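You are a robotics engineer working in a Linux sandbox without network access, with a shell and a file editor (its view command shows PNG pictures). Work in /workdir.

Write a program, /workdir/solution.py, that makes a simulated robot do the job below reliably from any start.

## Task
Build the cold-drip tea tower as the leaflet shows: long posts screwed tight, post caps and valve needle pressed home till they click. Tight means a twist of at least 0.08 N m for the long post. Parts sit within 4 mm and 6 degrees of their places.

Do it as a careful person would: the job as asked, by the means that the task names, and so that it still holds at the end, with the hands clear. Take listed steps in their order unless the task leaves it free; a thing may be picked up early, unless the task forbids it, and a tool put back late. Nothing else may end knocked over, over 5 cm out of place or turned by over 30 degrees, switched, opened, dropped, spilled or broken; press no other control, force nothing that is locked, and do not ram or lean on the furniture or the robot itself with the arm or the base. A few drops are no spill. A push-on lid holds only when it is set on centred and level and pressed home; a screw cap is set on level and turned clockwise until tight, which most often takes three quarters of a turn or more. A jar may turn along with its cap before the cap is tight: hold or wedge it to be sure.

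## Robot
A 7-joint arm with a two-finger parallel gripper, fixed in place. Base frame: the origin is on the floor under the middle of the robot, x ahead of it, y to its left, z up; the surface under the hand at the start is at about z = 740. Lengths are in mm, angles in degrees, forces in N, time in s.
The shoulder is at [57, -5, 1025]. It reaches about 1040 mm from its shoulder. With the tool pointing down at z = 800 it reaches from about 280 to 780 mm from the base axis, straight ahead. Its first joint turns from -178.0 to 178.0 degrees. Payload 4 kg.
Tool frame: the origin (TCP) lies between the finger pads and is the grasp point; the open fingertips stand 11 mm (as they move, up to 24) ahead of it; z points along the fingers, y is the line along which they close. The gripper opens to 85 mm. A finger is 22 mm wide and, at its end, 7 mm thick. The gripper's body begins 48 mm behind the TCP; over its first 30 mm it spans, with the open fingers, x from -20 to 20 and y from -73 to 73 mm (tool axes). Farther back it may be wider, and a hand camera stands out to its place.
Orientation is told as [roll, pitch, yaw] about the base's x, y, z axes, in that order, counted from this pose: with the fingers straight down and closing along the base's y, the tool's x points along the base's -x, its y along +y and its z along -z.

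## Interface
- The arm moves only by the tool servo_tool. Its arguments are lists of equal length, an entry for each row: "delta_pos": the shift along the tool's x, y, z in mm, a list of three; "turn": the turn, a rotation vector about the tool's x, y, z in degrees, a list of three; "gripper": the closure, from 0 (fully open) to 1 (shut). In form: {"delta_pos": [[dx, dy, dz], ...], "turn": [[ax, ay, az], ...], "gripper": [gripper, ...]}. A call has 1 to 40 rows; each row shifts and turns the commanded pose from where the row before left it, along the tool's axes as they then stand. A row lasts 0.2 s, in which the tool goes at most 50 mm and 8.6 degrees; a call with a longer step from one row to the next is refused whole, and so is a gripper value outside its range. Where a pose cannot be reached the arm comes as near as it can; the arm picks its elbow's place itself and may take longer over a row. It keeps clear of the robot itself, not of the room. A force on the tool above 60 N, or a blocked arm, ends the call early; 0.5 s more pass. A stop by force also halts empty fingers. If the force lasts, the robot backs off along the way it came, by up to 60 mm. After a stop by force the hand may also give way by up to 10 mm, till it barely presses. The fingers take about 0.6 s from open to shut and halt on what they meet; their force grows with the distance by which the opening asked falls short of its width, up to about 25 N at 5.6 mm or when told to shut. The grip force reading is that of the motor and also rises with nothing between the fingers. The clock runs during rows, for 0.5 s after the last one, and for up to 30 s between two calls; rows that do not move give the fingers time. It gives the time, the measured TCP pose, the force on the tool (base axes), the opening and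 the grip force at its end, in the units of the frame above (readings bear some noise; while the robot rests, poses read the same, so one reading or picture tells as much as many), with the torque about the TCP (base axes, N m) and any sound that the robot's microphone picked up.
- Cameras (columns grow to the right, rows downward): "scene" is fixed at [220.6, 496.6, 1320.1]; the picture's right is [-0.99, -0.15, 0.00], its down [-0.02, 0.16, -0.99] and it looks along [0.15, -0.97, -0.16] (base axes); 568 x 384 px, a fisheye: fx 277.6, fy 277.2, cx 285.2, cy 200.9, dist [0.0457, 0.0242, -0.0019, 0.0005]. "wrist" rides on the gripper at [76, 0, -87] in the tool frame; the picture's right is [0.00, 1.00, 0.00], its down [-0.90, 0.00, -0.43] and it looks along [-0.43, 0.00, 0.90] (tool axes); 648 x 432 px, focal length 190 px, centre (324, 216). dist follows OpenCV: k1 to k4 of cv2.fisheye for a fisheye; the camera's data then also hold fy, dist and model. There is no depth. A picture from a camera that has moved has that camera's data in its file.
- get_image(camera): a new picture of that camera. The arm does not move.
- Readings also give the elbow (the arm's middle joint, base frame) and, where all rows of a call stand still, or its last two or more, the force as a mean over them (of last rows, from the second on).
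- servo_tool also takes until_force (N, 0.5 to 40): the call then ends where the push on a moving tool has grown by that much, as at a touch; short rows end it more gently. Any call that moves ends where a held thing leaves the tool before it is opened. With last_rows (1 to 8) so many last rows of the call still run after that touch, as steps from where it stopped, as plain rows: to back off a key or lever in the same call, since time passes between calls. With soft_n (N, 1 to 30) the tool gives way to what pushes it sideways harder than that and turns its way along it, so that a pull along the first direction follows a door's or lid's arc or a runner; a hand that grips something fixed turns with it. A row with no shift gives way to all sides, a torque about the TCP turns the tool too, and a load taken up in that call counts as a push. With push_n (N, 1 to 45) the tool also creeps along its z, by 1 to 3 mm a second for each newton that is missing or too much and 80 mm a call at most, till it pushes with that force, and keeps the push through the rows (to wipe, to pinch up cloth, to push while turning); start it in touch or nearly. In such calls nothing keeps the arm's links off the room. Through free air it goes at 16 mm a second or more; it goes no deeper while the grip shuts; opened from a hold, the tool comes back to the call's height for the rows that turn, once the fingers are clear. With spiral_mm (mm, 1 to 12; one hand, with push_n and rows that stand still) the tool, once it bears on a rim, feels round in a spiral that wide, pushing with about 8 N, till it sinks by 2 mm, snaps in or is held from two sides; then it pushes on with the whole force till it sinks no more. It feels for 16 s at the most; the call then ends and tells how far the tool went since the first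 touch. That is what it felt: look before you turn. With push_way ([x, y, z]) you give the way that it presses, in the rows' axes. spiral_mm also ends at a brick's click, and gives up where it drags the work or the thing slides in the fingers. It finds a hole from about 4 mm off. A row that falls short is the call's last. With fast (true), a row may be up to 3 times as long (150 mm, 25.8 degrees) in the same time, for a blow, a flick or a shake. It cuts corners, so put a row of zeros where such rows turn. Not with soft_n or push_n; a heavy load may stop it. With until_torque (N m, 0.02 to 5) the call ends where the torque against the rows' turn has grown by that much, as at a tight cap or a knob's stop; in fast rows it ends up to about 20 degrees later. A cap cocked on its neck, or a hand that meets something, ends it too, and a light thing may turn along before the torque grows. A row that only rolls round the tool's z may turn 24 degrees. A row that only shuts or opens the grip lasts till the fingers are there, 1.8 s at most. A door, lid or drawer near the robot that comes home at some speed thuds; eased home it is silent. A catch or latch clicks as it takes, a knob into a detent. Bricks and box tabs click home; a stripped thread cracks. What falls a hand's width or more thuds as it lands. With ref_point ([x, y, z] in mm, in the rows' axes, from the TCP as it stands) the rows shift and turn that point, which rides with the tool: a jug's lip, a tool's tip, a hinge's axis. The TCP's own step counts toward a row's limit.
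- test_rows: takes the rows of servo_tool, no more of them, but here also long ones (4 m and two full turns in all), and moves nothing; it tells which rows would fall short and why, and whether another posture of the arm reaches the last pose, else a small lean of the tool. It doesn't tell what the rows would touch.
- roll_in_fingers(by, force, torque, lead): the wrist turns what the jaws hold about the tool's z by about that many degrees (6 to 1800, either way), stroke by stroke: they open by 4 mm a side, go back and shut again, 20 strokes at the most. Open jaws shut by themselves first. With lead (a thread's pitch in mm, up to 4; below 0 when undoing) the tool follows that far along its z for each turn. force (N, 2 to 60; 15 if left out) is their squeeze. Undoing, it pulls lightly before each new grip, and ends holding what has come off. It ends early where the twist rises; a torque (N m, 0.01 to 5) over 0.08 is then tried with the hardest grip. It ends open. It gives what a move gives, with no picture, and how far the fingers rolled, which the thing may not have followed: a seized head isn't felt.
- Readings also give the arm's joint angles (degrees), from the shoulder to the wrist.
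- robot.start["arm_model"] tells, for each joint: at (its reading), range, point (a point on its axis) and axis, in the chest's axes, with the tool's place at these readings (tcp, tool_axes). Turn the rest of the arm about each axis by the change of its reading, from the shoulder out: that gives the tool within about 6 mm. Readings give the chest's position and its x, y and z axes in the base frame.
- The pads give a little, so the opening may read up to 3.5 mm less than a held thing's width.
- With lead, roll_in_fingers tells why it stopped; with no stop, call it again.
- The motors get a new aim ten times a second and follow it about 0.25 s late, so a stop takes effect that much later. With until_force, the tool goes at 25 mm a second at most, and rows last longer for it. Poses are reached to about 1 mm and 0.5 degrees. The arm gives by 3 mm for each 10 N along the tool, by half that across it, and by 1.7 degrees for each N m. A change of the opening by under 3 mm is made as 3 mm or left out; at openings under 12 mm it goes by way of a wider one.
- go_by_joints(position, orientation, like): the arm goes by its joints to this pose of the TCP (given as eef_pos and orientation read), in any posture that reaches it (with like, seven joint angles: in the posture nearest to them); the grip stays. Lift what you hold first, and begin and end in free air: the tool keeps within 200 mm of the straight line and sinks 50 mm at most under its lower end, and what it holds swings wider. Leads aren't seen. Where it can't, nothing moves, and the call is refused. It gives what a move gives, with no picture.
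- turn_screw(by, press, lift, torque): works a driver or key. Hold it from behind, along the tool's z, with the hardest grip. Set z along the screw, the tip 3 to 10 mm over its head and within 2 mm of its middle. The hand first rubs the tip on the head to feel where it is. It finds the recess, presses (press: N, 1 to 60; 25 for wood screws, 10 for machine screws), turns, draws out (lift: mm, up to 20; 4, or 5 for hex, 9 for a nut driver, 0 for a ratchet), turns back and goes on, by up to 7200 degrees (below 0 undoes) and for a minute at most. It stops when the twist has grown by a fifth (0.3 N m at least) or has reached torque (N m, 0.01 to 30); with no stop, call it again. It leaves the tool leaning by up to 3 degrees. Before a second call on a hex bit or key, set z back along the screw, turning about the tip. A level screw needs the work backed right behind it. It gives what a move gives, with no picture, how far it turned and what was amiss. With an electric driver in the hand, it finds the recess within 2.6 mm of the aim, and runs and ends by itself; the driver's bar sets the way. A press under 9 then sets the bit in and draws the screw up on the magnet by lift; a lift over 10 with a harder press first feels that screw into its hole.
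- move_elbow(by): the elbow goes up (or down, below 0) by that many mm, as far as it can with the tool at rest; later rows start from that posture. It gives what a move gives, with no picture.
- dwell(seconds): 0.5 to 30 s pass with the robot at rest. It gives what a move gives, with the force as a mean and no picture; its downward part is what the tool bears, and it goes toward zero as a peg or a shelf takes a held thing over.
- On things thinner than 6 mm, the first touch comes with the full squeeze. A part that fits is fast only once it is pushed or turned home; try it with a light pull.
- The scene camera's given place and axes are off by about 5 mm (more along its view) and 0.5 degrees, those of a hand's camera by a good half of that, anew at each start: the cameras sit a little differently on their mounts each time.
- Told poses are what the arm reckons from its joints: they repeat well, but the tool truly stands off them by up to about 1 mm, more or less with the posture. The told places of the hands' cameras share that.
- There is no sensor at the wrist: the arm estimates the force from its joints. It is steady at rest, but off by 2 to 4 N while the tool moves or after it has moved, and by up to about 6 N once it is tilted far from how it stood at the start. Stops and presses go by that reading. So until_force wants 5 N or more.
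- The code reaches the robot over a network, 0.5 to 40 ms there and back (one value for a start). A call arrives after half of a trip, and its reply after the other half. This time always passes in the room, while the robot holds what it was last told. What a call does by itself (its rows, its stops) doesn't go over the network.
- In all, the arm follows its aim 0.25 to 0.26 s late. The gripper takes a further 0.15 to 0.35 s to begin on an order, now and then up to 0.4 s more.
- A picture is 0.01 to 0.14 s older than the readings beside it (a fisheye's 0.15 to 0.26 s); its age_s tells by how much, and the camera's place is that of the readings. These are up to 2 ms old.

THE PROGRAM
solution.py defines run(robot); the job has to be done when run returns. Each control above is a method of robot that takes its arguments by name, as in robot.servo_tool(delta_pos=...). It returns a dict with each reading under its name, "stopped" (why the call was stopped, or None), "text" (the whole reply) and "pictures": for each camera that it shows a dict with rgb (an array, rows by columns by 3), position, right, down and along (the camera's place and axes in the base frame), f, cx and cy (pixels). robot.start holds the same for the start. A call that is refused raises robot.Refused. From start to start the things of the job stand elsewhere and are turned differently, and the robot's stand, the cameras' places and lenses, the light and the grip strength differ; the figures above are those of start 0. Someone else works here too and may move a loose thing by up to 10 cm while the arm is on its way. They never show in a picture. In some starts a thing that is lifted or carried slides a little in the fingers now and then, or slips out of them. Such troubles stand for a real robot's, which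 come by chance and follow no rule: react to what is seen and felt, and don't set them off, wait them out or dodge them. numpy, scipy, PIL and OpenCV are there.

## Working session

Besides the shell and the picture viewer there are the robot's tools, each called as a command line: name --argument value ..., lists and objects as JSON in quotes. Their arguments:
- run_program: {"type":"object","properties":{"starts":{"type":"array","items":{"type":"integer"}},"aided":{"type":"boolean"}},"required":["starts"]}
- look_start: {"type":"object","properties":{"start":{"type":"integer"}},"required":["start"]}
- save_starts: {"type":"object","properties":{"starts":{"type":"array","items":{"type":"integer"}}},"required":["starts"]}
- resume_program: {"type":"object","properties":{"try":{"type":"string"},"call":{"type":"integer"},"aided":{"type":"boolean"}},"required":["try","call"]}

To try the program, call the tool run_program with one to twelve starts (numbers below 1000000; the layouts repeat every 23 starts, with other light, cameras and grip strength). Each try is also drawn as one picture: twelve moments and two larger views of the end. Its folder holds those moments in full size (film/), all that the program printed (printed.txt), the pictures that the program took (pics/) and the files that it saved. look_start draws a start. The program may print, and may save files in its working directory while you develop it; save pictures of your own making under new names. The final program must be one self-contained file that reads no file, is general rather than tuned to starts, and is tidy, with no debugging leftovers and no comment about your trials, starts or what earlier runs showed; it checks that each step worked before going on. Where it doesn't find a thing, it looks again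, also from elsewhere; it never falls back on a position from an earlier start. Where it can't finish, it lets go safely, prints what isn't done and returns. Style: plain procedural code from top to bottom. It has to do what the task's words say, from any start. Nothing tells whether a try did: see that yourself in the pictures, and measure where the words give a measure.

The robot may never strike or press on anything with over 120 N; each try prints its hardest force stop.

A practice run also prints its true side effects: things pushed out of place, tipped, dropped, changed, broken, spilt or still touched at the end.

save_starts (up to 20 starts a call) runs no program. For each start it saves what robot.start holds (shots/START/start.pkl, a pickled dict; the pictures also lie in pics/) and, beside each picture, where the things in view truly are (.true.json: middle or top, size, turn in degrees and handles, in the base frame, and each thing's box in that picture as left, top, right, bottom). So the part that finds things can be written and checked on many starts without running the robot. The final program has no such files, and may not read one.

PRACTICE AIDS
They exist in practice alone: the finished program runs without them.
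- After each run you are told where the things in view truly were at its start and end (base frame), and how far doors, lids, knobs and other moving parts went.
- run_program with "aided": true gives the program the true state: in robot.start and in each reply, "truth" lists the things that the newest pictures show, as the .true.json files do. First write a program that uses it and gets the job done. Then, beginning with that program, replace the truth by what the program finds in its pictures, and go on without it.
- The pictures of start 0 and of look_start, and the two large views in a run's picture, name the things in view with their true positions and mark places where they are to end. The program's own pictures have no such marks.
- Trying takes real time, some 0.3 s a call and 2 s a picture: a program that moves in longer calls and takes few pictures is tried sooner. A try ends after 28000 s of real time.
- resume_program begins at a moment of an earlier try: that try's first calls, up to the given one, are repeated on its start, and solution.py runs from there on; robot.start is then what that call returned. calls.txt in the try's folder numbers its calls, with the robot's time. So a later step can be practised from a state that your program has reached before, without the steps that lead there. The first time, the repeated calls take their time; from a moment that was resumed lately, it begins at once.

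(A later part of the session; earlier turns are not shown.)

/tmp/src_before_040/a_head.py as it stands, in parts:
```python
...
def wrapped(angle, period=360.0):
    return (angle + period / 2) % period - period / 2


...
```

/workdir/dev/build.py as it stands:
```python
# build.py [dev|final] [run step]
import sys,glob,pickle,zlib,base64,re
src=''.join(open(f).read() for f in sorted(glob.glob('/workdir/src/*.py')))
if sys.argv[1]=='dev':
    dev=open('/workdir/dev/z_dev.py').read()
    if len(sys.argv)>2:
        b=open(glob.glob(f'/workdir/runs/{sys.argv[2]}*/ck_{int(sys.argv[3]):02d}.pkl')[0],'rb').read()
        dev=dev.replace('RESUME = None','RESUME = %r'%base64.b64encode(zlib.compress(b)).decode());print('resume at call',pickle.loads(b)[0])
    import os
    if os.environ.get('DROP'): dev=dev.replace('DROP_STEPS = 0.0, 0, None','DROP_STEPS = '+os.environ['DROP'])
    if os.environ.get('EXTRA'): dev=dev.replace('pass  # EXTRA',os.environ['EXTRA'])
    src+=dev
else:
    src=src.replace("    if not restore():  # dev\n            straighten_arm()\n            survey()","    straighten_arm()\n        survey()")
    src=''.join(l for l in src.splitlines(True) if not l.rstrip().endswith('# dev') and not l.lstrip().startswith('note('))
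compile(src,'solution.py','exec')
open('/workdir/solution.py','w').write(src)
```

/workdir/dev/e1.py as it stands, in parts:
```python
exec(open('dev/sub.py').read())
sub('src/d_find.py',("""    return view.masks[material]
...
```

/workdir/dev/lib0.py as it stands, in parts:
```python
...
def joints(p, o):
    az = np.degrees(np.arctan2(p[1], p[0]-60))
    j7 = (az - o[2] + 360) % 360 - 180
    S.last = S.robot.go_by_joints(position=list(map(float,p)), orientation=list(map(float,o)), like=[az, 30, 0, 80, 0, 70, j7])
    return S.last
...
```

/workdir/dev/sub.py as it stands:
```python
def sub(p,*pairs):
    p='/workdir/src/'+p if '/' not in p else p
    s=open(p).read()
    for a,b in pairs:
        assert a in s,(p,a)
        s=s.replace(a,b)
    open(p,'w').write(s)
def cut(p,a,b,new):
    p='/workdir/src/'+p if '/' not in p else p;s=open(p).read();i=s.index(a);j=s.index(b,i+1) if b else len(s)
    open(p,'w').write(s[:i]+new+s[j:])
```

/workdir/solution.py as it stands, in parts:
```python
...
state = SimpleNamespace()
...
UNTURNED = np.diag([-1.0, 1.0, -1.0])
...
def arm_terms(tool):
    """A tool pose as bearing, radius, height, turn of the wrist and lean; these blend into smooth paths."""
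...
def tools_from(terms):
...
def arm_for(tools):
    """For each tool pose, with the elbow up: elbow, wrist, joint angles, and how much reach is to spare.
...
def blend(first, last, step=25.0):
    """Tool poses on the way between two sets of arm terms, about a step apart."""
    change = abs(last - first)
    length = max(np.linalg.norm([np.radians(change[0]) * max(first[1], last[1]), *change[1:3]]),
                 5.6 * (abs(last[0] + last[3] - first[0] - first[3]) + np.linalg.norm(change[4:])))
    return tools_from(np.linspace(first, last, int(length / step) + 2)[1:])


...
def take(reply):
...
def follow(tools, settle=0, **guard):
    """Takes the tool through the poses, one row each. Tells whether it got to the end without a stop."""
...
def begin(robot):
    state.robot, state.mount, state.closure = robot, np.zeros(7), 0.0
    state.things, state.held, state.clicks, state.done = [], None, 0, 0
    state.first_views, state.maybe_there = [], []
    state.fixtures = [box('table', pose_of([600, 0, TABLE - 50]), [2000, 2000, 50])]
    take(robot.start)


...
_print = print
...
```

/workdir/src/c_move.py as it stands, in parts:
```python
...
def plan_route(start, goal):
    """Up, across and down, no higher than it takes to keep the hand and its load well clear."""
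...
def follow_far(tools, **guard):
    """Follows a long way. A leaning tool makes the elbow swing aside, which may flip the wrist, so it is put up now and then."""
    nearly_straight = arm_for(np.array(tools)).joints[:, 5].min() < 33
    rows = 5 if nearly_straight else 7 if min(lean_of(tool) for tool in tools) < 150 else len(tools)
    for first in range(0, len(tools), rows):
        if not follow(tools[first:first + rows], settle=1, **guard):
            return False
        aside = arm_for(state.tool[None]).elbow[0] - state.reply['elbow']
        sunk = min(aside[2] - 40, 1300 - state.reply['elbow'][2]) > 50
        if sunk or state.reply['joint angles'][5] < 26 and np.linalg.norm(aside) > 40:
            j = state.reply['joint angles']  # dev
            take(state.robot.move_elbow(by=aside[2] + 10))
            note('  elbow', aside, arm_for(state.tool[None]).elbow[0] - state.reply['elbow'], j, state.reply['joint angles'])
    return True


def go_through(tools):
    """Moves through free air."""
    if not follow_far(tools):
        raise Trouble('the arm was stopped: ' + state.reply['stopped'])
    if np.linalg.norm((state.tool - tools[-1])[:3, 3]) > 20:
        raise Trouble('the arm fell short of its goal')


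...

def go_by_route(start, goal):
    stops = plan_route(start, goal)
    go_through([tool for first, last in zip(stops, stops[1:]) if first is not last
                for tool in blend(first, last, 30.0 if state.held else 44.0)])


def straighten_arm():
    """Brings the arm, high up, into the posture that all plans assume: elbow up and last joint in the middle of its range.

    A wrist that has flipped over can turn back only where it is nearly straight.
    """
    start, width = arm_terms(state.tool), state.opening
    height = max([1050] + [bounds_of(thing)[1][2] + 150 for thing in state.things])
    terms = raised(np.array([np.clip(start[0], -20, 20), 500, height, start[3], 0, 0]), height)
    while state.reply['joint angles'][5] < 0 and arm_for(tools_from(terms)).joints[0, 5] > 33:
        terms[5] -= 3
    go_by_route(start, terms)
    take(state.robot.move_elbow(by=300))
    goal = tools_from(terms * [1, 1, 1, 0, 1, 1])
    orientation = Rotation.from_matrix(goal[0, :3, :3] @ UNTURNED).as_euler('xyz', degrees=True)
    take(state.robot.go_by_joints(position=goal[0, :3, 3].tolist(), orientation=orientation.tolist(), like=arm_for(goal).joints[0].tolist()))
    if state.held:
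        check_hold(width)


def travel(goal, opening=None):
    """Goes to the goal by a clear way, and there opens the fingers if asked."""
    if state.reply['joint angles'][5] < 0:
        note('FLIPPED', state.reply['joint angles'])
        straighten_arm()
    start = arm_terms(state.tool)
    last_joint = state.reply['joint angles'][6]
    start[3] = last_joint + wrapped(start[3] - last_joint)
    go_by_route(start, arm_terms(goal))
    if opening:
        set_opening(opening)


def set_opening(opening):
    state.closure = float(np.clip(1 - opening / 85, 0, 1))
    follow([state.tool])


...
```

resume_program --try "041_start66" --call 268 --aided true

```text
start 66: the program ran to its end; ended at 723 s after 10 calls; force stops 0; side effects: dt filter is still touched; picture: runs/043_start66/film.png
truly, at the start (base frame, mm): tower base middle [464.0, 130.0, 757.0], turned -90.0 degrees; short post middle [353.0, 483.0, 791.0], turned 94.0 degrees; short post middle [403.0, 486.0, 791.0], turned 94.0 degrees; short post middle [453.0, 490.0, 791.0], turned 94.0 degrees; shelf ring middle [349.0, 342.0, 747.0], turned 110.0 degrees; shelf ring middle [541.0, 342.0, 747.0], turned 160.0 degrees; glass carafe middle [642.0, 50.0, 779.0], turned 39.0 degrees; carafe funnel middle [425.0, -125.0, 748.0], turned 68.0 degrees; short leaf glass middle [746.0, -66.0, 776.0], turned -113.0 degrees; tall water glass middle [688.0, -242.0, 787.0], turned 48.0 degrees; stemmed leaf filter middle [323.0, -339.0, 777.0], turned -129.0 degrees; drip spreader middle [310.0, 81.0, 748.0], turned 153.0 degrees; ice grid middle [456.0, -37.0, 773.0], turned -20.0 degrees; wooden lid middle [327.0, -78.0, 748.0], turned 28.0 degrees; long post middle [350.0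, 531.0, 827.0], turned 94.0 degrees; post cap middle [374.0, -282.0, 750.0], turned -79.0 degrees
truly, at the end (base frame, mm): tower base middle [464.0, 130.0, 757.0], turned -90.0 degrees; short post middle [353.0, 483.0, 791.0], turned 94.0 degrees; short post middle [403.0, 486.0, 791.0], turned 94.0 degrees; short post middle [453.0, 490.0, 791.0], turned 94.0 degrees; shelf ring middle [349.0, 342.0, 747.0], turned 110.0 degrees; shelf ring middle [465.0, 131.0, 906.0], turned 150.0 degrees; glass carafe middle [464.0, 131.0, 803.0], turned 97.0 degrees; short leaf glass middle [465.0, 131.0, 894.0], turned -88.0 degrees; tall water glass middle [688.0, -242.0, 787.0], turned 48.0 degrees; stemmed leaf filter middle [615.0, 102.0, 1064.0], turned -76.0 degrees; drip spreader middle [310.0, 81.0, 748.0], turned 153.0 degrees; ice grid middle [456.0, -37.0, 773.0], turned -20.0 degrees; wooden lid middle [327.0, -78.0, 748.0], turned 28.0 degrees; long post middle [530.0, 131.0, 845.0], turned 49.0 degrees; post cap middle [374.0, -282.0, 750.0], turned -79.0 degrees; long post middle [431.0, 187.0, 845.0], turned 95.0 degrees
[  10.46  499.8  1079.9   -76.36    0.21  -36.14] [-47.6, 10.6, -66.2, 106.6, -157.9, -34.4, 84.5]
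[  10.46  650.   1080.    -90.      0.    -30.  ] [ 10.  26.   0.  74.   0.  50. -90.] [-16.2, 34.1, -49.2, 72.1, -143.2, -56.8, 66.6] [1. 0. 0.]
    [-6.1, 29.1, -28.3, 72.7, -159.9, -52.3, 77.0]
[  10.46  650.   1080.    -90.     25.    -56.  ] [ -5.  23.   0. 103. -91.  34.  -1.] [-46.4, 39.9, -66.9, 102.0, -149.7, -4.5, 76.4] [0. 0. 0.]
    [-45.6, 38.6, -64.8, 102.0, -172.5, -4.0, 98.2]
[  10.46  650.   1080.    -90.    -25.    -56.  ] [  26.   23.    0.  103.   91.   34. -179.] [67.9, 33.5, 63.9, 104.7, -149.7, -5.1, 47.7] [0. 0. 0.]
    [46.7, 24.0, 29.1, 104.1, -95.8, -22.1, 2.6]
[  10.46  650.   1080.    -90.      0.    -20.  ] [ 10.  33.   0.  58.   0.  69. -90.] [-1.4, 35.4, -26.0, 57.3, -161.3, -70.5, 79.7] [-0.  1.  0.]
    [3.2, 34.1, -15.7, 57.6, -168.5, -69.4, 83.6]
[  10.46  550.   1080.      0.      0.      0.  ] [10. 34.  0. 53.  0. 93. -0.] [-9.6, 41.3, -50.3, 52.0, -149.5, -97.4, 161.9] [-0. -0. -1.]
    [3.3, 35.0, -15.4, 52.7, -171.6, -93.2, 174.5]
```

```bash
cd /workdir; python dev/build.py dev; cat >> solution.py <<'E'
def run(robot):
    begin(robot); state.closure=1.0
    def J(): return state.reply['joint angles']
    def gbj(terms,like=True):
        goal=tools_from(np.array(terms,float))
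        o=Rotation.from_matrix(goal[0,:3,:3]@UNTURNED).as_euler('xyz',degrees=True)
        k=dict(position=goal[0,:3,3].tolist(),orientation=o.tolist())
        if like: k['like']=arm_for(goal).joints[0].tolist()
        try:
            take(robot.go_by_joints(**k)); _print('ok',np.array(terms),like,arm_for(goal).joints[0].round(),J()); return J()[5]>0
        except robot.Refused as e: _print('refused',np.array(terms),like,arm_for(goal).joints[0].round(),e)
    t=arm_terms(state.tool); _print(t,J())
    cur=t.copy()
    for terms in ([t[0],650,1080,-90,0,-30],[t[0],650,1080,-90,0,-48],[t[0],650,1080,-90,-25,-50]):
        terms=np.array(terms,float)
        follow(list(blend(cur,terms,40)),settle=1); cur=terms
        take(robot.move_elbow(by=300)); _print(terms,J())
        if any(gbj(g) for g in ([t[0],650,1080,0,0,-45],[t[0],650,1080,-90,25,-50],[t[0],650,1080,0,0,0])): break
        if terms[4] and any(gbj(g,False) for g in ([t[0],650,1080,0,0,-45],[t[0],650,1080,0,0,0])): break
E
```

```text
(no output)
```

resume_program --try "041_start66" --call 268 --aided true

```text
start 66: the program ran to its end; ended at 715 s after 17 calls; force stops 0; side effects: dt filter is still touched; picture: runs/044_start66/film.png
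truly, at the start (base frame, mm): tower base middle [464.0, 130.0, 757.0], turned -90.0 degrees; short post middle [353.0, 483.0, 791.0], turned 94.0 degrees; short post middle [403.0, 486.0, 791.0], turned 94.0 degrees; short post middle [453.0, 490.0, 791.0], turned 94.0 degrees; shelf ring middle [349.0, 342.0, 747.0], turned 110.0 degrees; shelf ring middle [541.0, 342.0, 747.0], turned 160.0 degrees; glass carafe middle [642.0, 50.0, 779.0], turned 39.0 degrees; carafe funnel middle [425.0, -125.0, 748.0], turned 68.0 degrees; short leaf glass middle [746.0, -66.0, 776.0], turned -113.0 degrees; tall water glass middle [688.0, -242.0, 787.0], turned 48.0 degrees; stemmed leaf filter middle [323.0, -339.0, 777.0], turned -129.0 degrees; drip spreader middle [310.0, 81.0, 748.0], turned 153.0 degrees; ice grid middle [456.0, -37.0, 773.0], turned -20.0 degrees; wooden lid middle [327.0, -78.0, 748.0], turned 28.0 degrees; long post middle [350.0, 531.0, 827.0], turned 94.0 degrees; post cap middle [374.0, -282.0, 750.0], turned -79.0 degrees
truly, at the end (base frame, mm): tower base middle [464.0, 130.0, 757.0], turned -90.0 degrees; short post middle [353.0, 483.0, 791.0], turned 94.0 degrees; short post middle [403.0, 486.0, 791.0], turned 94.0 degrees; short post middle [453.0, 490.0, 791.0], turned 94.0 degrees; shelf ring middle [349.0, 342.0, 747.0], turned 110.0 degrees; shelf ring middle [465.0, 131.0, 906.0], turned 150.0 degrees; glass carafe middle [464.0, 131.0, 803.0], turned 97.0 degrees; short leaf glass middle [465.0, 131.0, 894.0], turned -88.0 degrees; tall water glass middle [688.0, -242.0, 787.0], turned 48.0 degrees; stemmed leaf filter middle [722.0, 121.0, 1079.0], turned -70.0 degrees; drip spreader middle [310.0, 81.0, 748.0], turned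 153.0 degrees; wooden lid middle [327.0, -78.0, 748.0], turned 28.0 degrees; long post middle [530.0, 131.0, 845.0], turned 49.0 degrees; long post middle [431.0, 187.0, 845.0], turned 95.0 degrees; copper valve needle middle [303.0, 480.0, 805.0], turned 94.0 degrees; tea tower leaflet middle [774.0, 411.0, 873.0], turned -97.0 degrees
[  10.46  499.8  1079.9   -76.36    0.21  -36.14] [-47.6, 10.6, -66.2, 106.6, -157.9, -34.4, 84.5]
[  10.46  650.   1080.    -90.      0.    -30.  ] [-5.9, 28.9, -28.1, 73.0, -159.4, -51.9, 76.6]
refused [  10.46  650.   1080.      0.      0.    -45.  ] True [10. 20.  0. 93. -0. 22.  0.] it found no way there; nothing moved
refused [  10.46  650.   1080.    -90.     25.    -50.  ] True [ -5.  23.   0.  97. -73.  35. -21.] it found no way there; nothing moved
refused [  10.46  650.   1080.      0.      0.      0.  ] True [ 10.  61.   0.   0.  -0. 119.  -0.] it found no way there; nothing moved
[  10.46  650.   1080.    -90.      0.    -48.  ] [-9.4, 21.4, -27.4, 95.9, -145.8, -19.5, 60.4]
refused [  10.46  650.   1080.      0.      0.    -45.  ] True [10. 20.  0. 93. -0. 22.  0.] it found no way there; nothing moved
refused [  10.46  650.   1080.    -90.     25.    -50.  ] True [ -5.  23.   0.  97. -73.  35. -21.] it found no way there; nothing moved
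refused [  10.46  650.   1080.      0.      0.      0.  ] True [ 10.  61.   0.   0.  -0. 119.  -0.] it found no way there; nothing moved
[  10.46  650.   1080.    -90.    -25.    -50.  ] [27.2, 22.8, 2.5, 97.7, -107.4, -33.9, 20.7]
refused [  10.46  650.   1080.      0.      0.    -45.  ] True [10. 20.  0. 93. -0. 22.  0.] it found no way there; nothing moved
refused [  10.46  650.   1080.    -90.     25.    -50.  ] True [ -5.  23.   0.  97. -73.  35. -21.] it found no way there; nothing moved
refused [  10.46  650.   1080.      0.      0.      0.  ] True [ 10.  61.   0.   0.  -0. 119.  -0.] it found no way there; nothing moved
ok [  10.46  650.   1080.      0.      0.    -45.  ] False [10. 20.  0. 93. -0. 22.  0.] [-25.4, 29.5, -55.1, 91.8, -124.1, -33.5, 136.3]
refused [  10.46  650.   1080.      0.      0.      0.  ] False [ 10.  61.   0.   0.  -0. 119.  -0.] it found no way there; nothing moved
```

```bash
cd /workdir; python dev/build.py dev; cat >> solution.py <<'E'
def run(robot):
    begin(robot); state.closure=1.0
    def J(): return state.reply['joint angles']
    t=arm_terms(state.tool); _print(t,J())
    cur=t.copy()
    side=np.sign(J()[4])
    for terms in ([t[0],650,1080,90*side,0,-30],[t[0],650,1080,90*side,25*side,-54],[t[0],650,1080,90*side,-25*side,-54],[t[0],650,1080,0,0,-20]):
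        terms=np.array(terms,float)
        follow(list(blend(cur,terms,40)),settle=1); cur=terms
        _print(terms,arm_for(tools_from(terms)).joints[0].round(),J(),(state.tool-tools_from(terms)[0])[:3,3].round())
        take(robot.move_elbow(by=300)); _print('   ',J())
E
```

```text
(no output)
```

resume_program --try "041_start66" --call 268 --aided true

```text
start 66: the program ran to its end; ended at 718 s after 8 calls; force stops 0; side effects: dt filter is still touched; picture: runs/045_start66/film.png
truly, at the start (base frame, mm): tower base middle [464.0, 130.0, 757.0], turned -90.0 degrees; short post middle [353.0, 483.0, 791.0], turned 94.0 degrees; short post middle [403.0, 486.0, 791.0], turned 94.0 degrees; short post middle [453.0, 490.0, 791.0], turned 94.0 degrees; shelf ring middle [349.0, 342.0, 747.0], turned 110.0 degrees; shelf ring middle [541.0, 342.0, 747.0], turned 160.0 degrees; glass carafe middle [642.0, 50.0, 779.0], turned 39.0 degrees; carafe funnel middle [425.0, -125.0, 748.0], turned 68.0 degrees; short leaf glass middle [746.0, -66.0, 776.0], turned -113.0 degrees; tall water glass middle [688.0, -242.0, 787.0], turned 48.0 degrees; stemmed leaf filter middle [323.0, -339.0, 777.0], turned -129.0 degrees; drip spreader middle [310.0, 81.0, 748.0], turned 153.0 degrees; ice grid middle [456.0, -37.0, 773.0], turned -20.0 degrees; wooden lid middle [327.0, -78.0, 748.0], turned 28.0 degrees; long post middle [350.0, 531.0, 827.0], turned 94.0 degrees; post cap middle [374.0, -282.0, 750.0], turned -79.0 degrees
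truly, at the end (base frame, mm): tower base middle [464.0, 130.0, 757.0], turned -90.0 degrees; short post middle [353.0, 483.0, 791.0], turned 94.0 degrees; short post middle [403.0, 486.0, 791.0], turned 94.0 degrees; short post middle [453.0, 490.0, 791.0], turned 94.0 degrees; shelf ring middle [349.0, 342.0, 747.0], turned 110.0 degrees; shelf ring middle [465.0, 131.0, 906.0], turned 150.0 degrees; glass carafe middle [464.0, 131.0, 803.0], turned 97.0 degrees; short leaf glass middle [465.0, 131.0, 894.0], turned -88.0 degrees; tall water glass middle [688.0, -242.0, 787.0], turned 48.0 degrees; stemmed leaf filter middle [719.0, 121.0, 1070.0], turned -73.0 degrees; drip spreader middle [310.0, 81.0, 748.0], turned 153.0 degrees; wooden lid middle [327.0, -78.0, 748.0], turned 28.0 degrees; long post middle [530.0, 131.0, 845.0], turned 49.0 degrees; long post middle [431.0, 187.0, 845.0], turned 95.0 degrees; post cap middle [473.0, -358.0, 750.0], turned 104.0 degrees; copper valve needle middle [303.0, 480.0, 805.0], turned 94.0 degrees
[  10.46  499.8  1079.9   -76.36    0.21  -36.14] [-47.6, 10.6, -66.2, 106.6, -157.9, -34.4, 84.5]
[  10.46  650.   1080.    -90.      0.    -30.  ] [ 10.  26.   0.  74.   0.  50. -90.] [-16.2, 34.1, -49.2, 72.1, -143.2, -56.8, 66.6] [1. 0. 0.]
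    [-6.1, 29.1, -28.2, 72.7, -160.0, -52.3, 77.0]
[  10.46  650.   1080.    -90.    -25.    -54.  ] [  26.   23.    0.  101.   85.   34. -172.] [43.9, 23.6, 25.0, 102.4, -101.7, -24.4, 9.5] [-0. -0. -0.]
    [43.8, 23.6, 24.9, 102.4, -101.9, -24.4, 9.6]
[  10.46  650.   1080.    -90.     25.    -54.  ] [ -5.  23.   0. 101. -85.  34.  -8.] [-47.0, 41.8, -70.3, 99.6, -141.9, -10.3, 69.1] [ 1. -0.  0.]
    [-46.0, 40.0, -67.4, 99.6, -155.5, -9.2, 81.3]
[  10.46  650.   1080.      0.      0.    -20.  ] [10. 33.  0. 58.  0. 69. -0.] [-15.3, 46.7, -68.8, 56.8, -127.4, -81.0, 153.3] [-0.  0. -0.]
    [4.1, 33.9, -13.3, 57.6, -170.7, -69.2, 175.0]
```

```bash
cd /workdir; python dev/build.py dev; cat >> solution.py <<'E'
def run(robot):
    begin(robot); state.closure=1.0
    def J(): return state.reply['joint angles']
    t=arm_terms(state.tool); _print(t,J())
    cur=t.copy()
    side=np.sign(J()[4])
    for terms in ([t[0],650,1080,90*side,0,-20],[t[0],650,1080,90*side,0,-75],[t[0],650,1080,0,-25*side,-54],[t[0],650,1080,0,0,-20]):
        terms=np.array(terms,float)
        follow(list(blend(cur,terms,40)),settle=1); cur=terms
        _print(terms,arm_for(tools_from(terms)).joints[0].round(),J(),(state.tool-tools_from(terms)[0])[:3,3].round())
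        take(robot.move_elbow(by=300)); _print('   ',J())
E
```

```text
(no output)
```

resume_program --try "041_start66" --call 268 --aided true

```text
start 66: the program ran to its end; ended at 718 s after 8 calls; force stops 0; side effects: dt filter is still touched; picture: runs/046_start66/film.png
truly, at the start (base frame, mm): tower base middle [464.0, 130.0, 757.0], turned -90.0 degrees; short post middle [353.0, 483.0, 791.0], turned 94.0 degrees; short post middle [403.0, 486.0, 791.0], turned 94.0 degrees; short post middle [453.0, 490.0, 791.0], turned 94.0 degrees; shelf ring middle [349.0, 342.0, 747.0], turned 110.0 degrees; shelf ring middle [541.0, 342.0, 747.0], turned 160.0 degrees; glass carafe middle [642.0, 50.0, 779.0], turned 39.0 degrees; carafe funnel middle [425.0, -125.0, 748.0], turned 68.0 degrees; short leaf glass middle [746.0, -66.0, 776.0], turned -113.0 degrees; tall water glass middle [688.0, -242.0, 787.0], turned 48.0 degrees; stemmed leaf filter middle [323.0, -339.0, 777.0], turned -129.0 degrees; drip spreader middle [310.0, 81.0, 748.0], turned 153.0 degrees; ice grid middle [456.0, -37.0, 773.0], turned -20.0 degrees; wooden lid middle [327.0, -78.0, 748.0], turned 28.0 degrees; long post middle [350.0, 531.0, 827.0], turned 94.0 degrees; post cap middle [374.0, -282.0, 750.0], turned -79.0 degrees
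truly, at the end (base frame, mm): tower base middle [464.0, 130.0, 757.0], turned -90.0 degrees; short post middle [353.0, 483.0, 791.0], turned 94.0 degrees; short post middle [403.0, 486.0, 791.0], turned 94.0 degrees; short post middle [453.0, 490.0, 791.0], turned 94.0 degrees; shelf ring middle [349.0, 342.0, 747.0], turned 110.0 degrees; shelf ring middle [465.0, 131.0, 906.0], turned 150.0 degrees; glass carafe middle [464.0, 131.0, 803.0], turned 97.0 degrees; short leaf glass middle [465.0, 131.0, 894.0], turned -88.0 degrees; tall water glass middle [688.0, -242.0, 787.0], turned 48.0 degrees; stemmed leaf filter middle [718.0, 120.0, 1070.0], turned -72.0 degrees; drip spreader middle [310.0, 81.0, 748.0], turned 153.0 degrees; wooden lid middle [327.0, -78.0, 748.0], turned 28.0 degrees; long post middle [530.0, 131.0, 845.0], turned 49.0 degrees; long post middle [431.0, 187.0, 845.0], turned 95.0 degrees; post cap middle [473.0, -358.0, 750.0], turned 104.0 degrees; copper valve needle middle [303.0, 480.0, 805.0], turned 94.0 degrees
[  10.46  499.8  1079.9   -76.36    0.21  -36.14] [-47.6, 10.6, -66.2, 106.6, -157.9, -34.4, 84.5]
[  10.46  650.   1080.    -90.      0.    -20.  ] [ 10.  33.   0.  58.   0.  69. -90.] [-10.3, 40.2, -48.6, 57.0, -144.3, -74.3, 71.5] [1. 0. 0.]
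    [4.6, 33.8, -12.1, 57.8, -171.5, -69.0, 85.7]
[  10.46  650.   1080.    -90.      0.    -75.  ] [  10.   23.    0.  121. -180.   38.   90.] [39.9, 26.0, 39.1, 121.6, -164.4, 40.4, 63.8] [-1.  0.  0.]
    [32.2, 24.2, 28.4, 121.2, -169.1, 39.2, 71.5]
[  10.46  650.   1080.      0.     25.    -54.  ] [ -5.  23.   0. 101. -85.  34.  82.] [13.6, 23.8, 26.0, 101.8, -90.1, 44.2, 82.2] [ 0.  0. -1.]
    [13.7, 23.8, 26.0, 101.9, -90.2, 44.2, 82.2]
[  10.46  650.   1080.      0.      0.    -20.  ] [10. 33.  0. 58.  0. 69. -0.] [34.8, 38.4, 53.7, 60.2, -37.3, 75.0, 20.6] [-0. -0. -0.]
    [21.0, 33.2, 21.7, 59.5, -14.8, 69.1, 8.5]
```

```bash
cd /workdir; python - <<'E'
exec(open('dev/sub.py').read())
cut('src/c_move.py','def go_by_route(','def set_opening','''def travel(goal, opening=None):
    """Goes to the goal by a clear way, and there opens the fingers if asked."""
    start = arm_terms(state.tool)
    last_joint = state.reply['joint angles'][6]
    start[3] = last_joint + wrapped(start[3] - last_joint)
    stops = plan_route(start, arm_terms(goal))
    go_through([tool for first, last in zip(stops, stops[1:]) if first is not last
                for tool in blend(first, last, 30.0 if state.held else 44.0)])
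    if opening:
        set_opening(opening)


''')
old=open('/tmp/src_before_040/c_move.py').read()
open('src/c_move.py','a').write(old[old.rindex('\n\ndef straighten_arm():'):])
E
tail -22 src/c_move.py
EXTRA="state.first_views=[]; f=[t for t in state.things if t.name=='filter'][0]; f.pose=resting('filter',*(np.array([676.71,30.51])+37*np.radians([-47.57,-28.78])),104,np.degrees(np.arctan2(-28.78,-47.57))); CALLS[0]=248; STEPS[9:]=[]" python dev/build.py dev 039_start66 7
```

```text
    return view


def box(name, pose, half_size):
    return SimpleNamespace(name=name, pose=pose, half_size=np.array(half_size, float))


def begin(robot):
    state.robot, state.mount, state.closure = robot, np.zeros(7), 0.0
    state.things, state.held, state.clicks, state.done = [], None, 0, 0
    state.first_views, state.maybe_there = [], []
    state.fixtures = [box('table', pose_of([600, 0, TABLE - 50]), [2000, 2000, 50])]
    take(robot.start)


def straighten_arm():
    """Brings the arm into the posture that all plans assume: elbow up and last joint in the middle of its range."""
    move_by([0, 0, max(1050 - state.tool[2, 3], 0)])
    take(state.robot.move_elbow(by=300))
    goal = tools_from(raised(arm_terms(state.tool) * [1, 1, 1, 0, 0, 0], 1050))
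    orientation = Rotation.from_matrix(goal[0, :3, :3] @ UNTURNED).as_euler('xyz', degrees=True)
    take(state.robot.go_by_joints(position=goal[0, :3, 3].tolist(), orientation=orientation.tolist(), like=arm_for(goal).joints[0].tolist()))
resume at call 201
```

resume_program --try "039_start66" --call 248 --aided true

```text
start 66: the program ran to its end; ended at 791 s after 85 calls; force stops 0; side effects: none; picture: runs/047_start66/film.png
truly, at the start (base frame, mm): tower base middle [464.0, 130.0, 757.0], turned -90.0 degrees; short post middle [353.0, 483.0, 791.0], turned 94.0 degrees; short post middle [403.0, 486.0, 791.0], turned 94.0 degrees; short post middle [453.0, 490.0, 791.0], turned 94.0 degrees; shelf ring middle [349.0, 342.0, 747.0], turned 110.0 degrees; shelf ring middle [541.0, 342.0, 747.0], turned 160.0 degrees; glass carafe middle [642.0, 50.0, 779.0], turned 39.0 degrees; carafe funnel middle [425.0, -125.0, 748.0], turned 68.0 degrees; short leaf glass middle [746.0, -66.0, 776.0], turned -113.0 degrees; tall water glass middle [688.0, -242.0, 787.0], turned 48.0 degrees; stemmed leaf filter middle [323.0, -339.0, 777.0], turned -129.0 degrees; drip spreader middle [310.0, 81.0, 748.0], turned 153.0 degrees; ice grid middle [456.0, -37.0, 773.0], turned -20.0 degrees; wooden lid middle [327.0, -78.0, 748.0], turned 28.0 degrees; long post middle [350.0, 531.0, 827.0], turned 94.0 degrees; post cap middle [374.0, -282.0, 750.0], turned -79.0 degrees
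truly, at the end (base frame, mm): tower base middle [464.0, 130.0, 757.0], turned -90.0 degrees; short post middle [353.0, 483.0, 791.0], turned 94.0 degrees; short post middle [403.0, 486.0, 791.0], turned 94.0 degrees; short post middle [453.0, 490.0, 791.0], turned 94.0 degrees; shelf ring middle [349.0, 342.0, 747.0], turned 110.0 degrees; shelf ring middle [465.0, 131.0, 906.0], turned 150.0 degrees; glass carafe middle [464.0, 131.0, 803.0], turned 97.0 degrees; short leaf glass middle [465.0, 131.0, 894.0], turned -88.0 degrees; tall water glass middle [688.0, -242.0, 787.0], turned 48.0 degrees; stemmed leaf filter middle [466.0, 132.0, 910.0], turned -159.0 degrees; drip spreader middle [465.0, 131.0, 932.0], turned -116.0 degrees; ice grid middle [456.0, -37.0, 773.0], turned -20.0 degrees; wooden lid middle [327.0, -78.0, 748.0], turned 28.0 degrees; long post middle [530.0, 131.0, 845.0], turned 49.0 degrees; post cap middle [374.0, -282.0, 750.0], turned -79.0 degrees; long post middle [431.0, 73.0, 845.0], turned 87.0 degrees
END done 9 cpu 5 time 790.5 MB 146
```

```bash
cd /workdir; cut -c1-260 runs/047_start66/log.txt | head -70; cut -c1-200 runs/047_start66/moves.txt | head -22
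```

```text
[248] STEP 7 filter
[248] ASIDE filter [676.71  30.51 761.2  -47.57 -28.78] [626.  -8. 740.   0.   0.] 0.0
[248]   way [676.71  30.51 761.2  -47.57 -28.78] merit -14.44 open 26 tilt 66.0 terms [   1.21  586.96  772.63 -150.04   18.98  -32.92]
[251]   hover [ 0.85 -2.37 -0.  ] 0.52
[254]   elbow [11.01 55.62  5.75] [ 9.85 48.94  3.92] [-22.8, 40.2, -15.9, 107.7, -72.8, 16.3, -67.0] [-21.4, 39.9, -13.7, 107.8, -74.6, 17.5, -65.8]
[256]   elbow [13.53 68.2   8.31] [ 9.   45.19  3.9 ] [-24.8, 43.6, -18.8, 108.4, -82.5, 13.4, -55.3] [-20.1, 42.6, -11.9, 108.4, -85.8, 17.8, -53.9]
[258]   elbow [10.32 50.36  5.13] [ 8.06 40.33  3.16] [-20.8, 45.9, -12.8, 108.7, -95.7, 17.0, -42.5] [-18.9, 45.5, -10.0, 108.8, -96.0, 18.9, -43.1]
[260]   close [-0.44 -0.64  0.  ] 0.51 off [-0.5   0.28  0.41  0.03 -0.04 -0.04]
[261]   width 8.0
[261]   in hand [-0.32 -0.   -0.33  0.   -0.1   0.  ]
[271]   held [-0.03  0.18 -0.04  0.01 -0.01  0.  ] 0.64 free [ 0.04  0.18 -0.15  0.01  0.06  0.  ] 0.73
[271]     SLID
[275]     at 6.0 [-0.52 -0.59 -0.33  0.25  0.08 -0.24]
[277]     short -0.1 [ 0.2  -0.03] [2.6, -1.6, 4.1] [0.51, 0.02, -0.07]
[280]   way [626.2   -8.03 740.     0.     0.  ] merit 19.94 open 26 tilt 0.0 terms [ -0.81 566.26 824.     1.99   0.     0.  ]
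[286]   hover [-0.5  -1.07  0.  ] 0.86
[289]   close [ 0.01 -0.2  -0.  ] 0.95 off [ 0.06  0.3   0.55  0.   -0.19 -0.2 ]
[290]   width 8.0
[290]   in hand [ 0.01  0.    0.5   0.   -0.2   0.  ]
[294]   held [-0.1   0.25 -0.07 -0.06 -0.06 -0.  ] 0.76 free [-0.    0.3  -0.23 -0.05 -0.1  -0.  ] 0.78
[294]   tower [ 0.13 -0.11  0.21  0.01  0.1   0.03] 0.76
[294]   bearer [-0.11 -0.01] 0.7
[297]     at 60 [-0.09 -0.31 -0.13  0.05 -0.02  0.28]
[300]     short 0.07 [ 0.31 -0.01] [0.1, 1.8, 2.3] [-0.34, 0.03, -0.01]
[304]   tower [ 0.06 -0.12  0.16  0.    0.15  0.51] 0.76
[304]   bearer [0.08 0.04] 0.8
[304]   seated [0.27 0.67] 0.77 off seat [0.46 0.74]
[304] STEP 8 spreader
[306]   tower [ 0.32  0.07  0.32  0.04  0.13 -0.37] 0.76
[306]   bearer [-0.09  0.05] 0.77
[306]   way [309.21  81.37 740.     0.    -0.  ] merit 4.46 open 75 tilt 10.0 terms [ 17.87 262.19 770.29 -87.87   9.99   0.37]
[309]   hover [ 0.28 -0.12  0.  ] 0.79
[315]   close [-0.44  0.78  0.  ] 0.92 off [-0.07  0.27  0.44  0.02  0.41 -0.04]
[317]   width 55.6
[317]   in hand [-0.11 -0.   -0.26 -0.    0.3   0.  ]
[321]   held [ 0.61  0.06 -0.18 -0.01 -0.37  0.  ] 0.93 free [ 0.58  0.06 -0.1  -0.03 -0.79  0.  ] 0.94
[325]     at 10 [ 0.26 -0.21 -0.14 -0.   -0.03 -0.16]
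[327]     short -0.34 [0.76 0.29] [2.0, -0.5, 3.1] [0.0, 0.13, -0.01]
[328]   centred [-0.96 -0.78  0.  ] [-0.16 -0.08] [2.4, 0.6, 2.4]
[332]   tower [ 0.22 -0.09  0.28  0.06  0.22 -0.24] 0.77
[332]   bearer [0.35 0.12] 0.89
[332]   seated [0.08 0.01] 0.97 off seat [-0.54 -0.43]
[333] PRINT END done 9 cpu 5 time 790.5 MB 146
249 servo_tool 6 672.1 [646.9, 12.1, 877.6] [0.0, -37.9, 31.1] J [-18.7, 35.5, -10.2, 107.2, -66.4, 20.6, -77.0] E [289.0, -83.1, 1368.1] F [0.1, 0.5, 0.0] 67.2 None []
250 servo_tool 1 673.5 [647.0, 12.1, 877.6] [0.0, -37.9, 31.1] J [-18.7, 35.5, -10.3, 107.2, -66.5, 20.6, -77.0] E [289.0, -83.1, 1368.1] F [0.1, 0.6, 0.3] 26.0 None []
252 servo_tool 2 674.6 [647.8, 9.8, 869.7] [0.0, -38.0, 31.6] J [-19.8, 36.7, -11.3, 107.1, -67.4, 20.2, -74.7] E [293.9, -89.9, 1363.0] F [1.1, 0.2, 1.7] 26.0 None []
253 servo_tool 6 676.3 [648.4, 9.9, 845.5] [0.0, -38.0, 31.6] J [-22.8, 40.2, -15.9, 107.7, -72.8, 16.3, -67.0] E [307.1, -110.1, 1346.9] F [-0.3, 0.6, 0.7] 26.0 None []
254 move_elbow 0 677.3 [648.3, 10.1, 845.6] [0.0, -37.9, 31.6] J [-21.4, 39.9, -13.7, 107.8, -74.6, 17.5, -65.8] E [308.1, -103.1, 1348.9] F [-0.1, 0.7, 0.1] 26.0 None []
255 servo_tool 6 679.0 [647.0, 9.8, 821.6] [0.0, -37.9, 31.6] J [-24.8, 43.6, -18.8, 108.4, -82.5, 13.4, -55.3] E [320.0, -126.0, 1331.0] F [1.0, -1.3, 1.8] 26.0 None []
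256 move_elbow 0 680.0 [648.0, 10.0, 821.7] [-0.1, -38.0, 31.7] J [-20.1, 42.6, -11.9, 108.4, -85.8, 17.8, -53.9] E [324.9, -102.9, 1335.1] F [1.8, -0.6, 0.5] 26.0 None []
257 servo_tool 6 681.8 [647.7, 9.4, 796.6] [0.0, -37.9, 31.6] J [-20.8, 45.9, -12.8, 108.7, -95.7, 17.0, -42.5] E [340.1, -111.9, 1317.9] F [-0.1, -1.4, 1.2] 26.0 None []
258 move_elbow 0 682.7 [647.7, 9.4, 796.9] [0.0, -37.9, 31.7] J [-18.9, 45.5, -10.0, 108.8, -96.0, 18.9, -43.1] E [342.2, -102.0, 1320.0] F [0.1, -0.6, -0.3] 26.0 None []
259 servo_tool 6 684.5 [647.3, 9.4, 772.2] [0.0, -37.9, 31.6] J [-17.6, 48.5, -8.1, 109.0, -104.5, 20.6, -34.2] E [357.8, -99.9, 1304.0] F [0.0, -0.3, 2.0] 26.0 None []
261 servo_tool 1 685.6 [647.3, 9.3, 772.2] [0.0, -37.9, 31.6] J [-17.6, 48.5, -8.1, 109.0, -104.5, 20.6, -34.2] E [357.8, -99.9, 1304.0] F [0.0, -0.4, 2.4] 8.0 None []
262 servo_tool 4 687.0 [647.2, 9.4, 784.2] [0.0, -37.9, 31.6] J [-18.3, 47.1, -9.1, 109.0, -100.8, 19.6, -38.1] E [350.0, -102.0, 1312.1] F [0.3, -0.2, 1.3] 8.0 None []
263 servo_tool 6 688.7 [646.7, 9.4, 877.9] [-0.1, -38.1, 31.6] J [-14.5, 35.0, -3.4, 107.3, -71.3, 24.6, -72.8] E [292.0, -66.0, 1370.0] F [1.2, -1.4, 0.3] 8.0 None []
264 servo_tool 6 690.5 [646.0, 10.2, 905.7] [-9.2, -28.8, 39.1] J [3.1, 30.5, 12.9, 103.1, -47.4, 27.2, -97.7] E [275.1, 6.0, 1387.2] F [0.7, -0.1, -0.5] 8.0 None []
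265 servo_tool 6 692.2 [640.7, 10.0, 899.5] [-17.8, -10.8, 47.7] J [25.0, 34.8, 32.8, 96.0, -24.4, 35.0, -116.6] E [283.1, 97.0, 1367.9] F [0.1, -0.4, 1.4] 8.0 None []
266 servo_tool 6 694.0 [638.6, 10.3, 895.1] [-21.7, 8.3, 52.7] J [36.9, 43.9, 43.4, 86.0, -10.7, 48.0, -124.8] E [300.0, 171.0, 1325.0] F [2.3, -0.2, 1.9] 8.0 None []
267 servo_tool 6 695.7 [635.3, 10.2, 890.0] [-21.6, 28.3, 58.0] J [41.4, 54.4, 46.9, 74.4, -1.5, 62.8, -124.9] E [324.1, 221.9, 1266.1] F [1.7, -1.2, 1.5] 8.0 None []
268 servo_tool 6 697.4 [632.0, 10.7, 885.3] [-17.3, 48.1, 64.7] J [42.4, 65.6, 48.1, 61.9, 5.9, 78.0, -121.0] E [349.0, 253.9, 1193.9] F [1.8, 0.1, 1.5] 8.0 None []
269 servo_tool 6 699.1 [629.0, 10.4, 879.9] [0.4, 65.9, 81.2] J [40.1, 77.4, 48.4, 46.7, 12.2, 94.7, -112.7] E [380.2, 258.9, 1112.1] F [0.2, -0.4, 4.2] 8.0 None []
270 servo_tool 5 700.7 [629.6, 10.2, 790.5] [-0.6, 66.1, 80.8] J [39.2, 85.6, 46.6, 44.0, 9.6, 91.7, -118.5] E [390.0, 260.1, 1053.2] F [1.7, -1.7, 3.7] 8.0 None []
272 servo_tool 2 702.0 [628.6, 11.3, 790.5] [0.0, 66.5, 81.5] J [39.3, 85.8, 46.6, 43.8, 9.7, 92.1, -118.3] E [390.1, 259.8, 1051.1] F [1.9, -1.5, 4.4] 8.0 None []
273 servo_tool 2 703.0 [629.3, 9.6, 784.6] [0.3, 65.8, 81.2] J [38.6, 86.2, 46.3, 42.9, 9.2, 92.3, -118.5] E [393.1, 255.8, 1048.0] F [2.4, -2.4, 2.5] 8.0 None []
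```

```bash
cd /workdir; python - <<'E'
exec(open('dev/sub.py').read())
sub('src/c_move.py',
("""        sunk = min(aside[2] - 40, 1300 - state.reply['elbow'][2]) > 50
        if sunk or state.reply['joint angles'][5] < 26 and np.linalg.norm(aside) > 40:
""","""        allowed = 40 if state.reply['joint angles'][5] < 26 else 100 if state.reply['elbow'][2] < 1230 else np.inf
        if np.linalg.norm(aside) > allowed:
"""),
('"""Follows a long way. A leaning tool makes the elbow swing aside, which may flip the wrist, so it is put up now and then."""',
 '"""Follows a long way. The elbow is put up where it swings so far aside that it comes low or might flip the wrist."""'))
E
python dev/build.py dev
```

```text
(no output)
```

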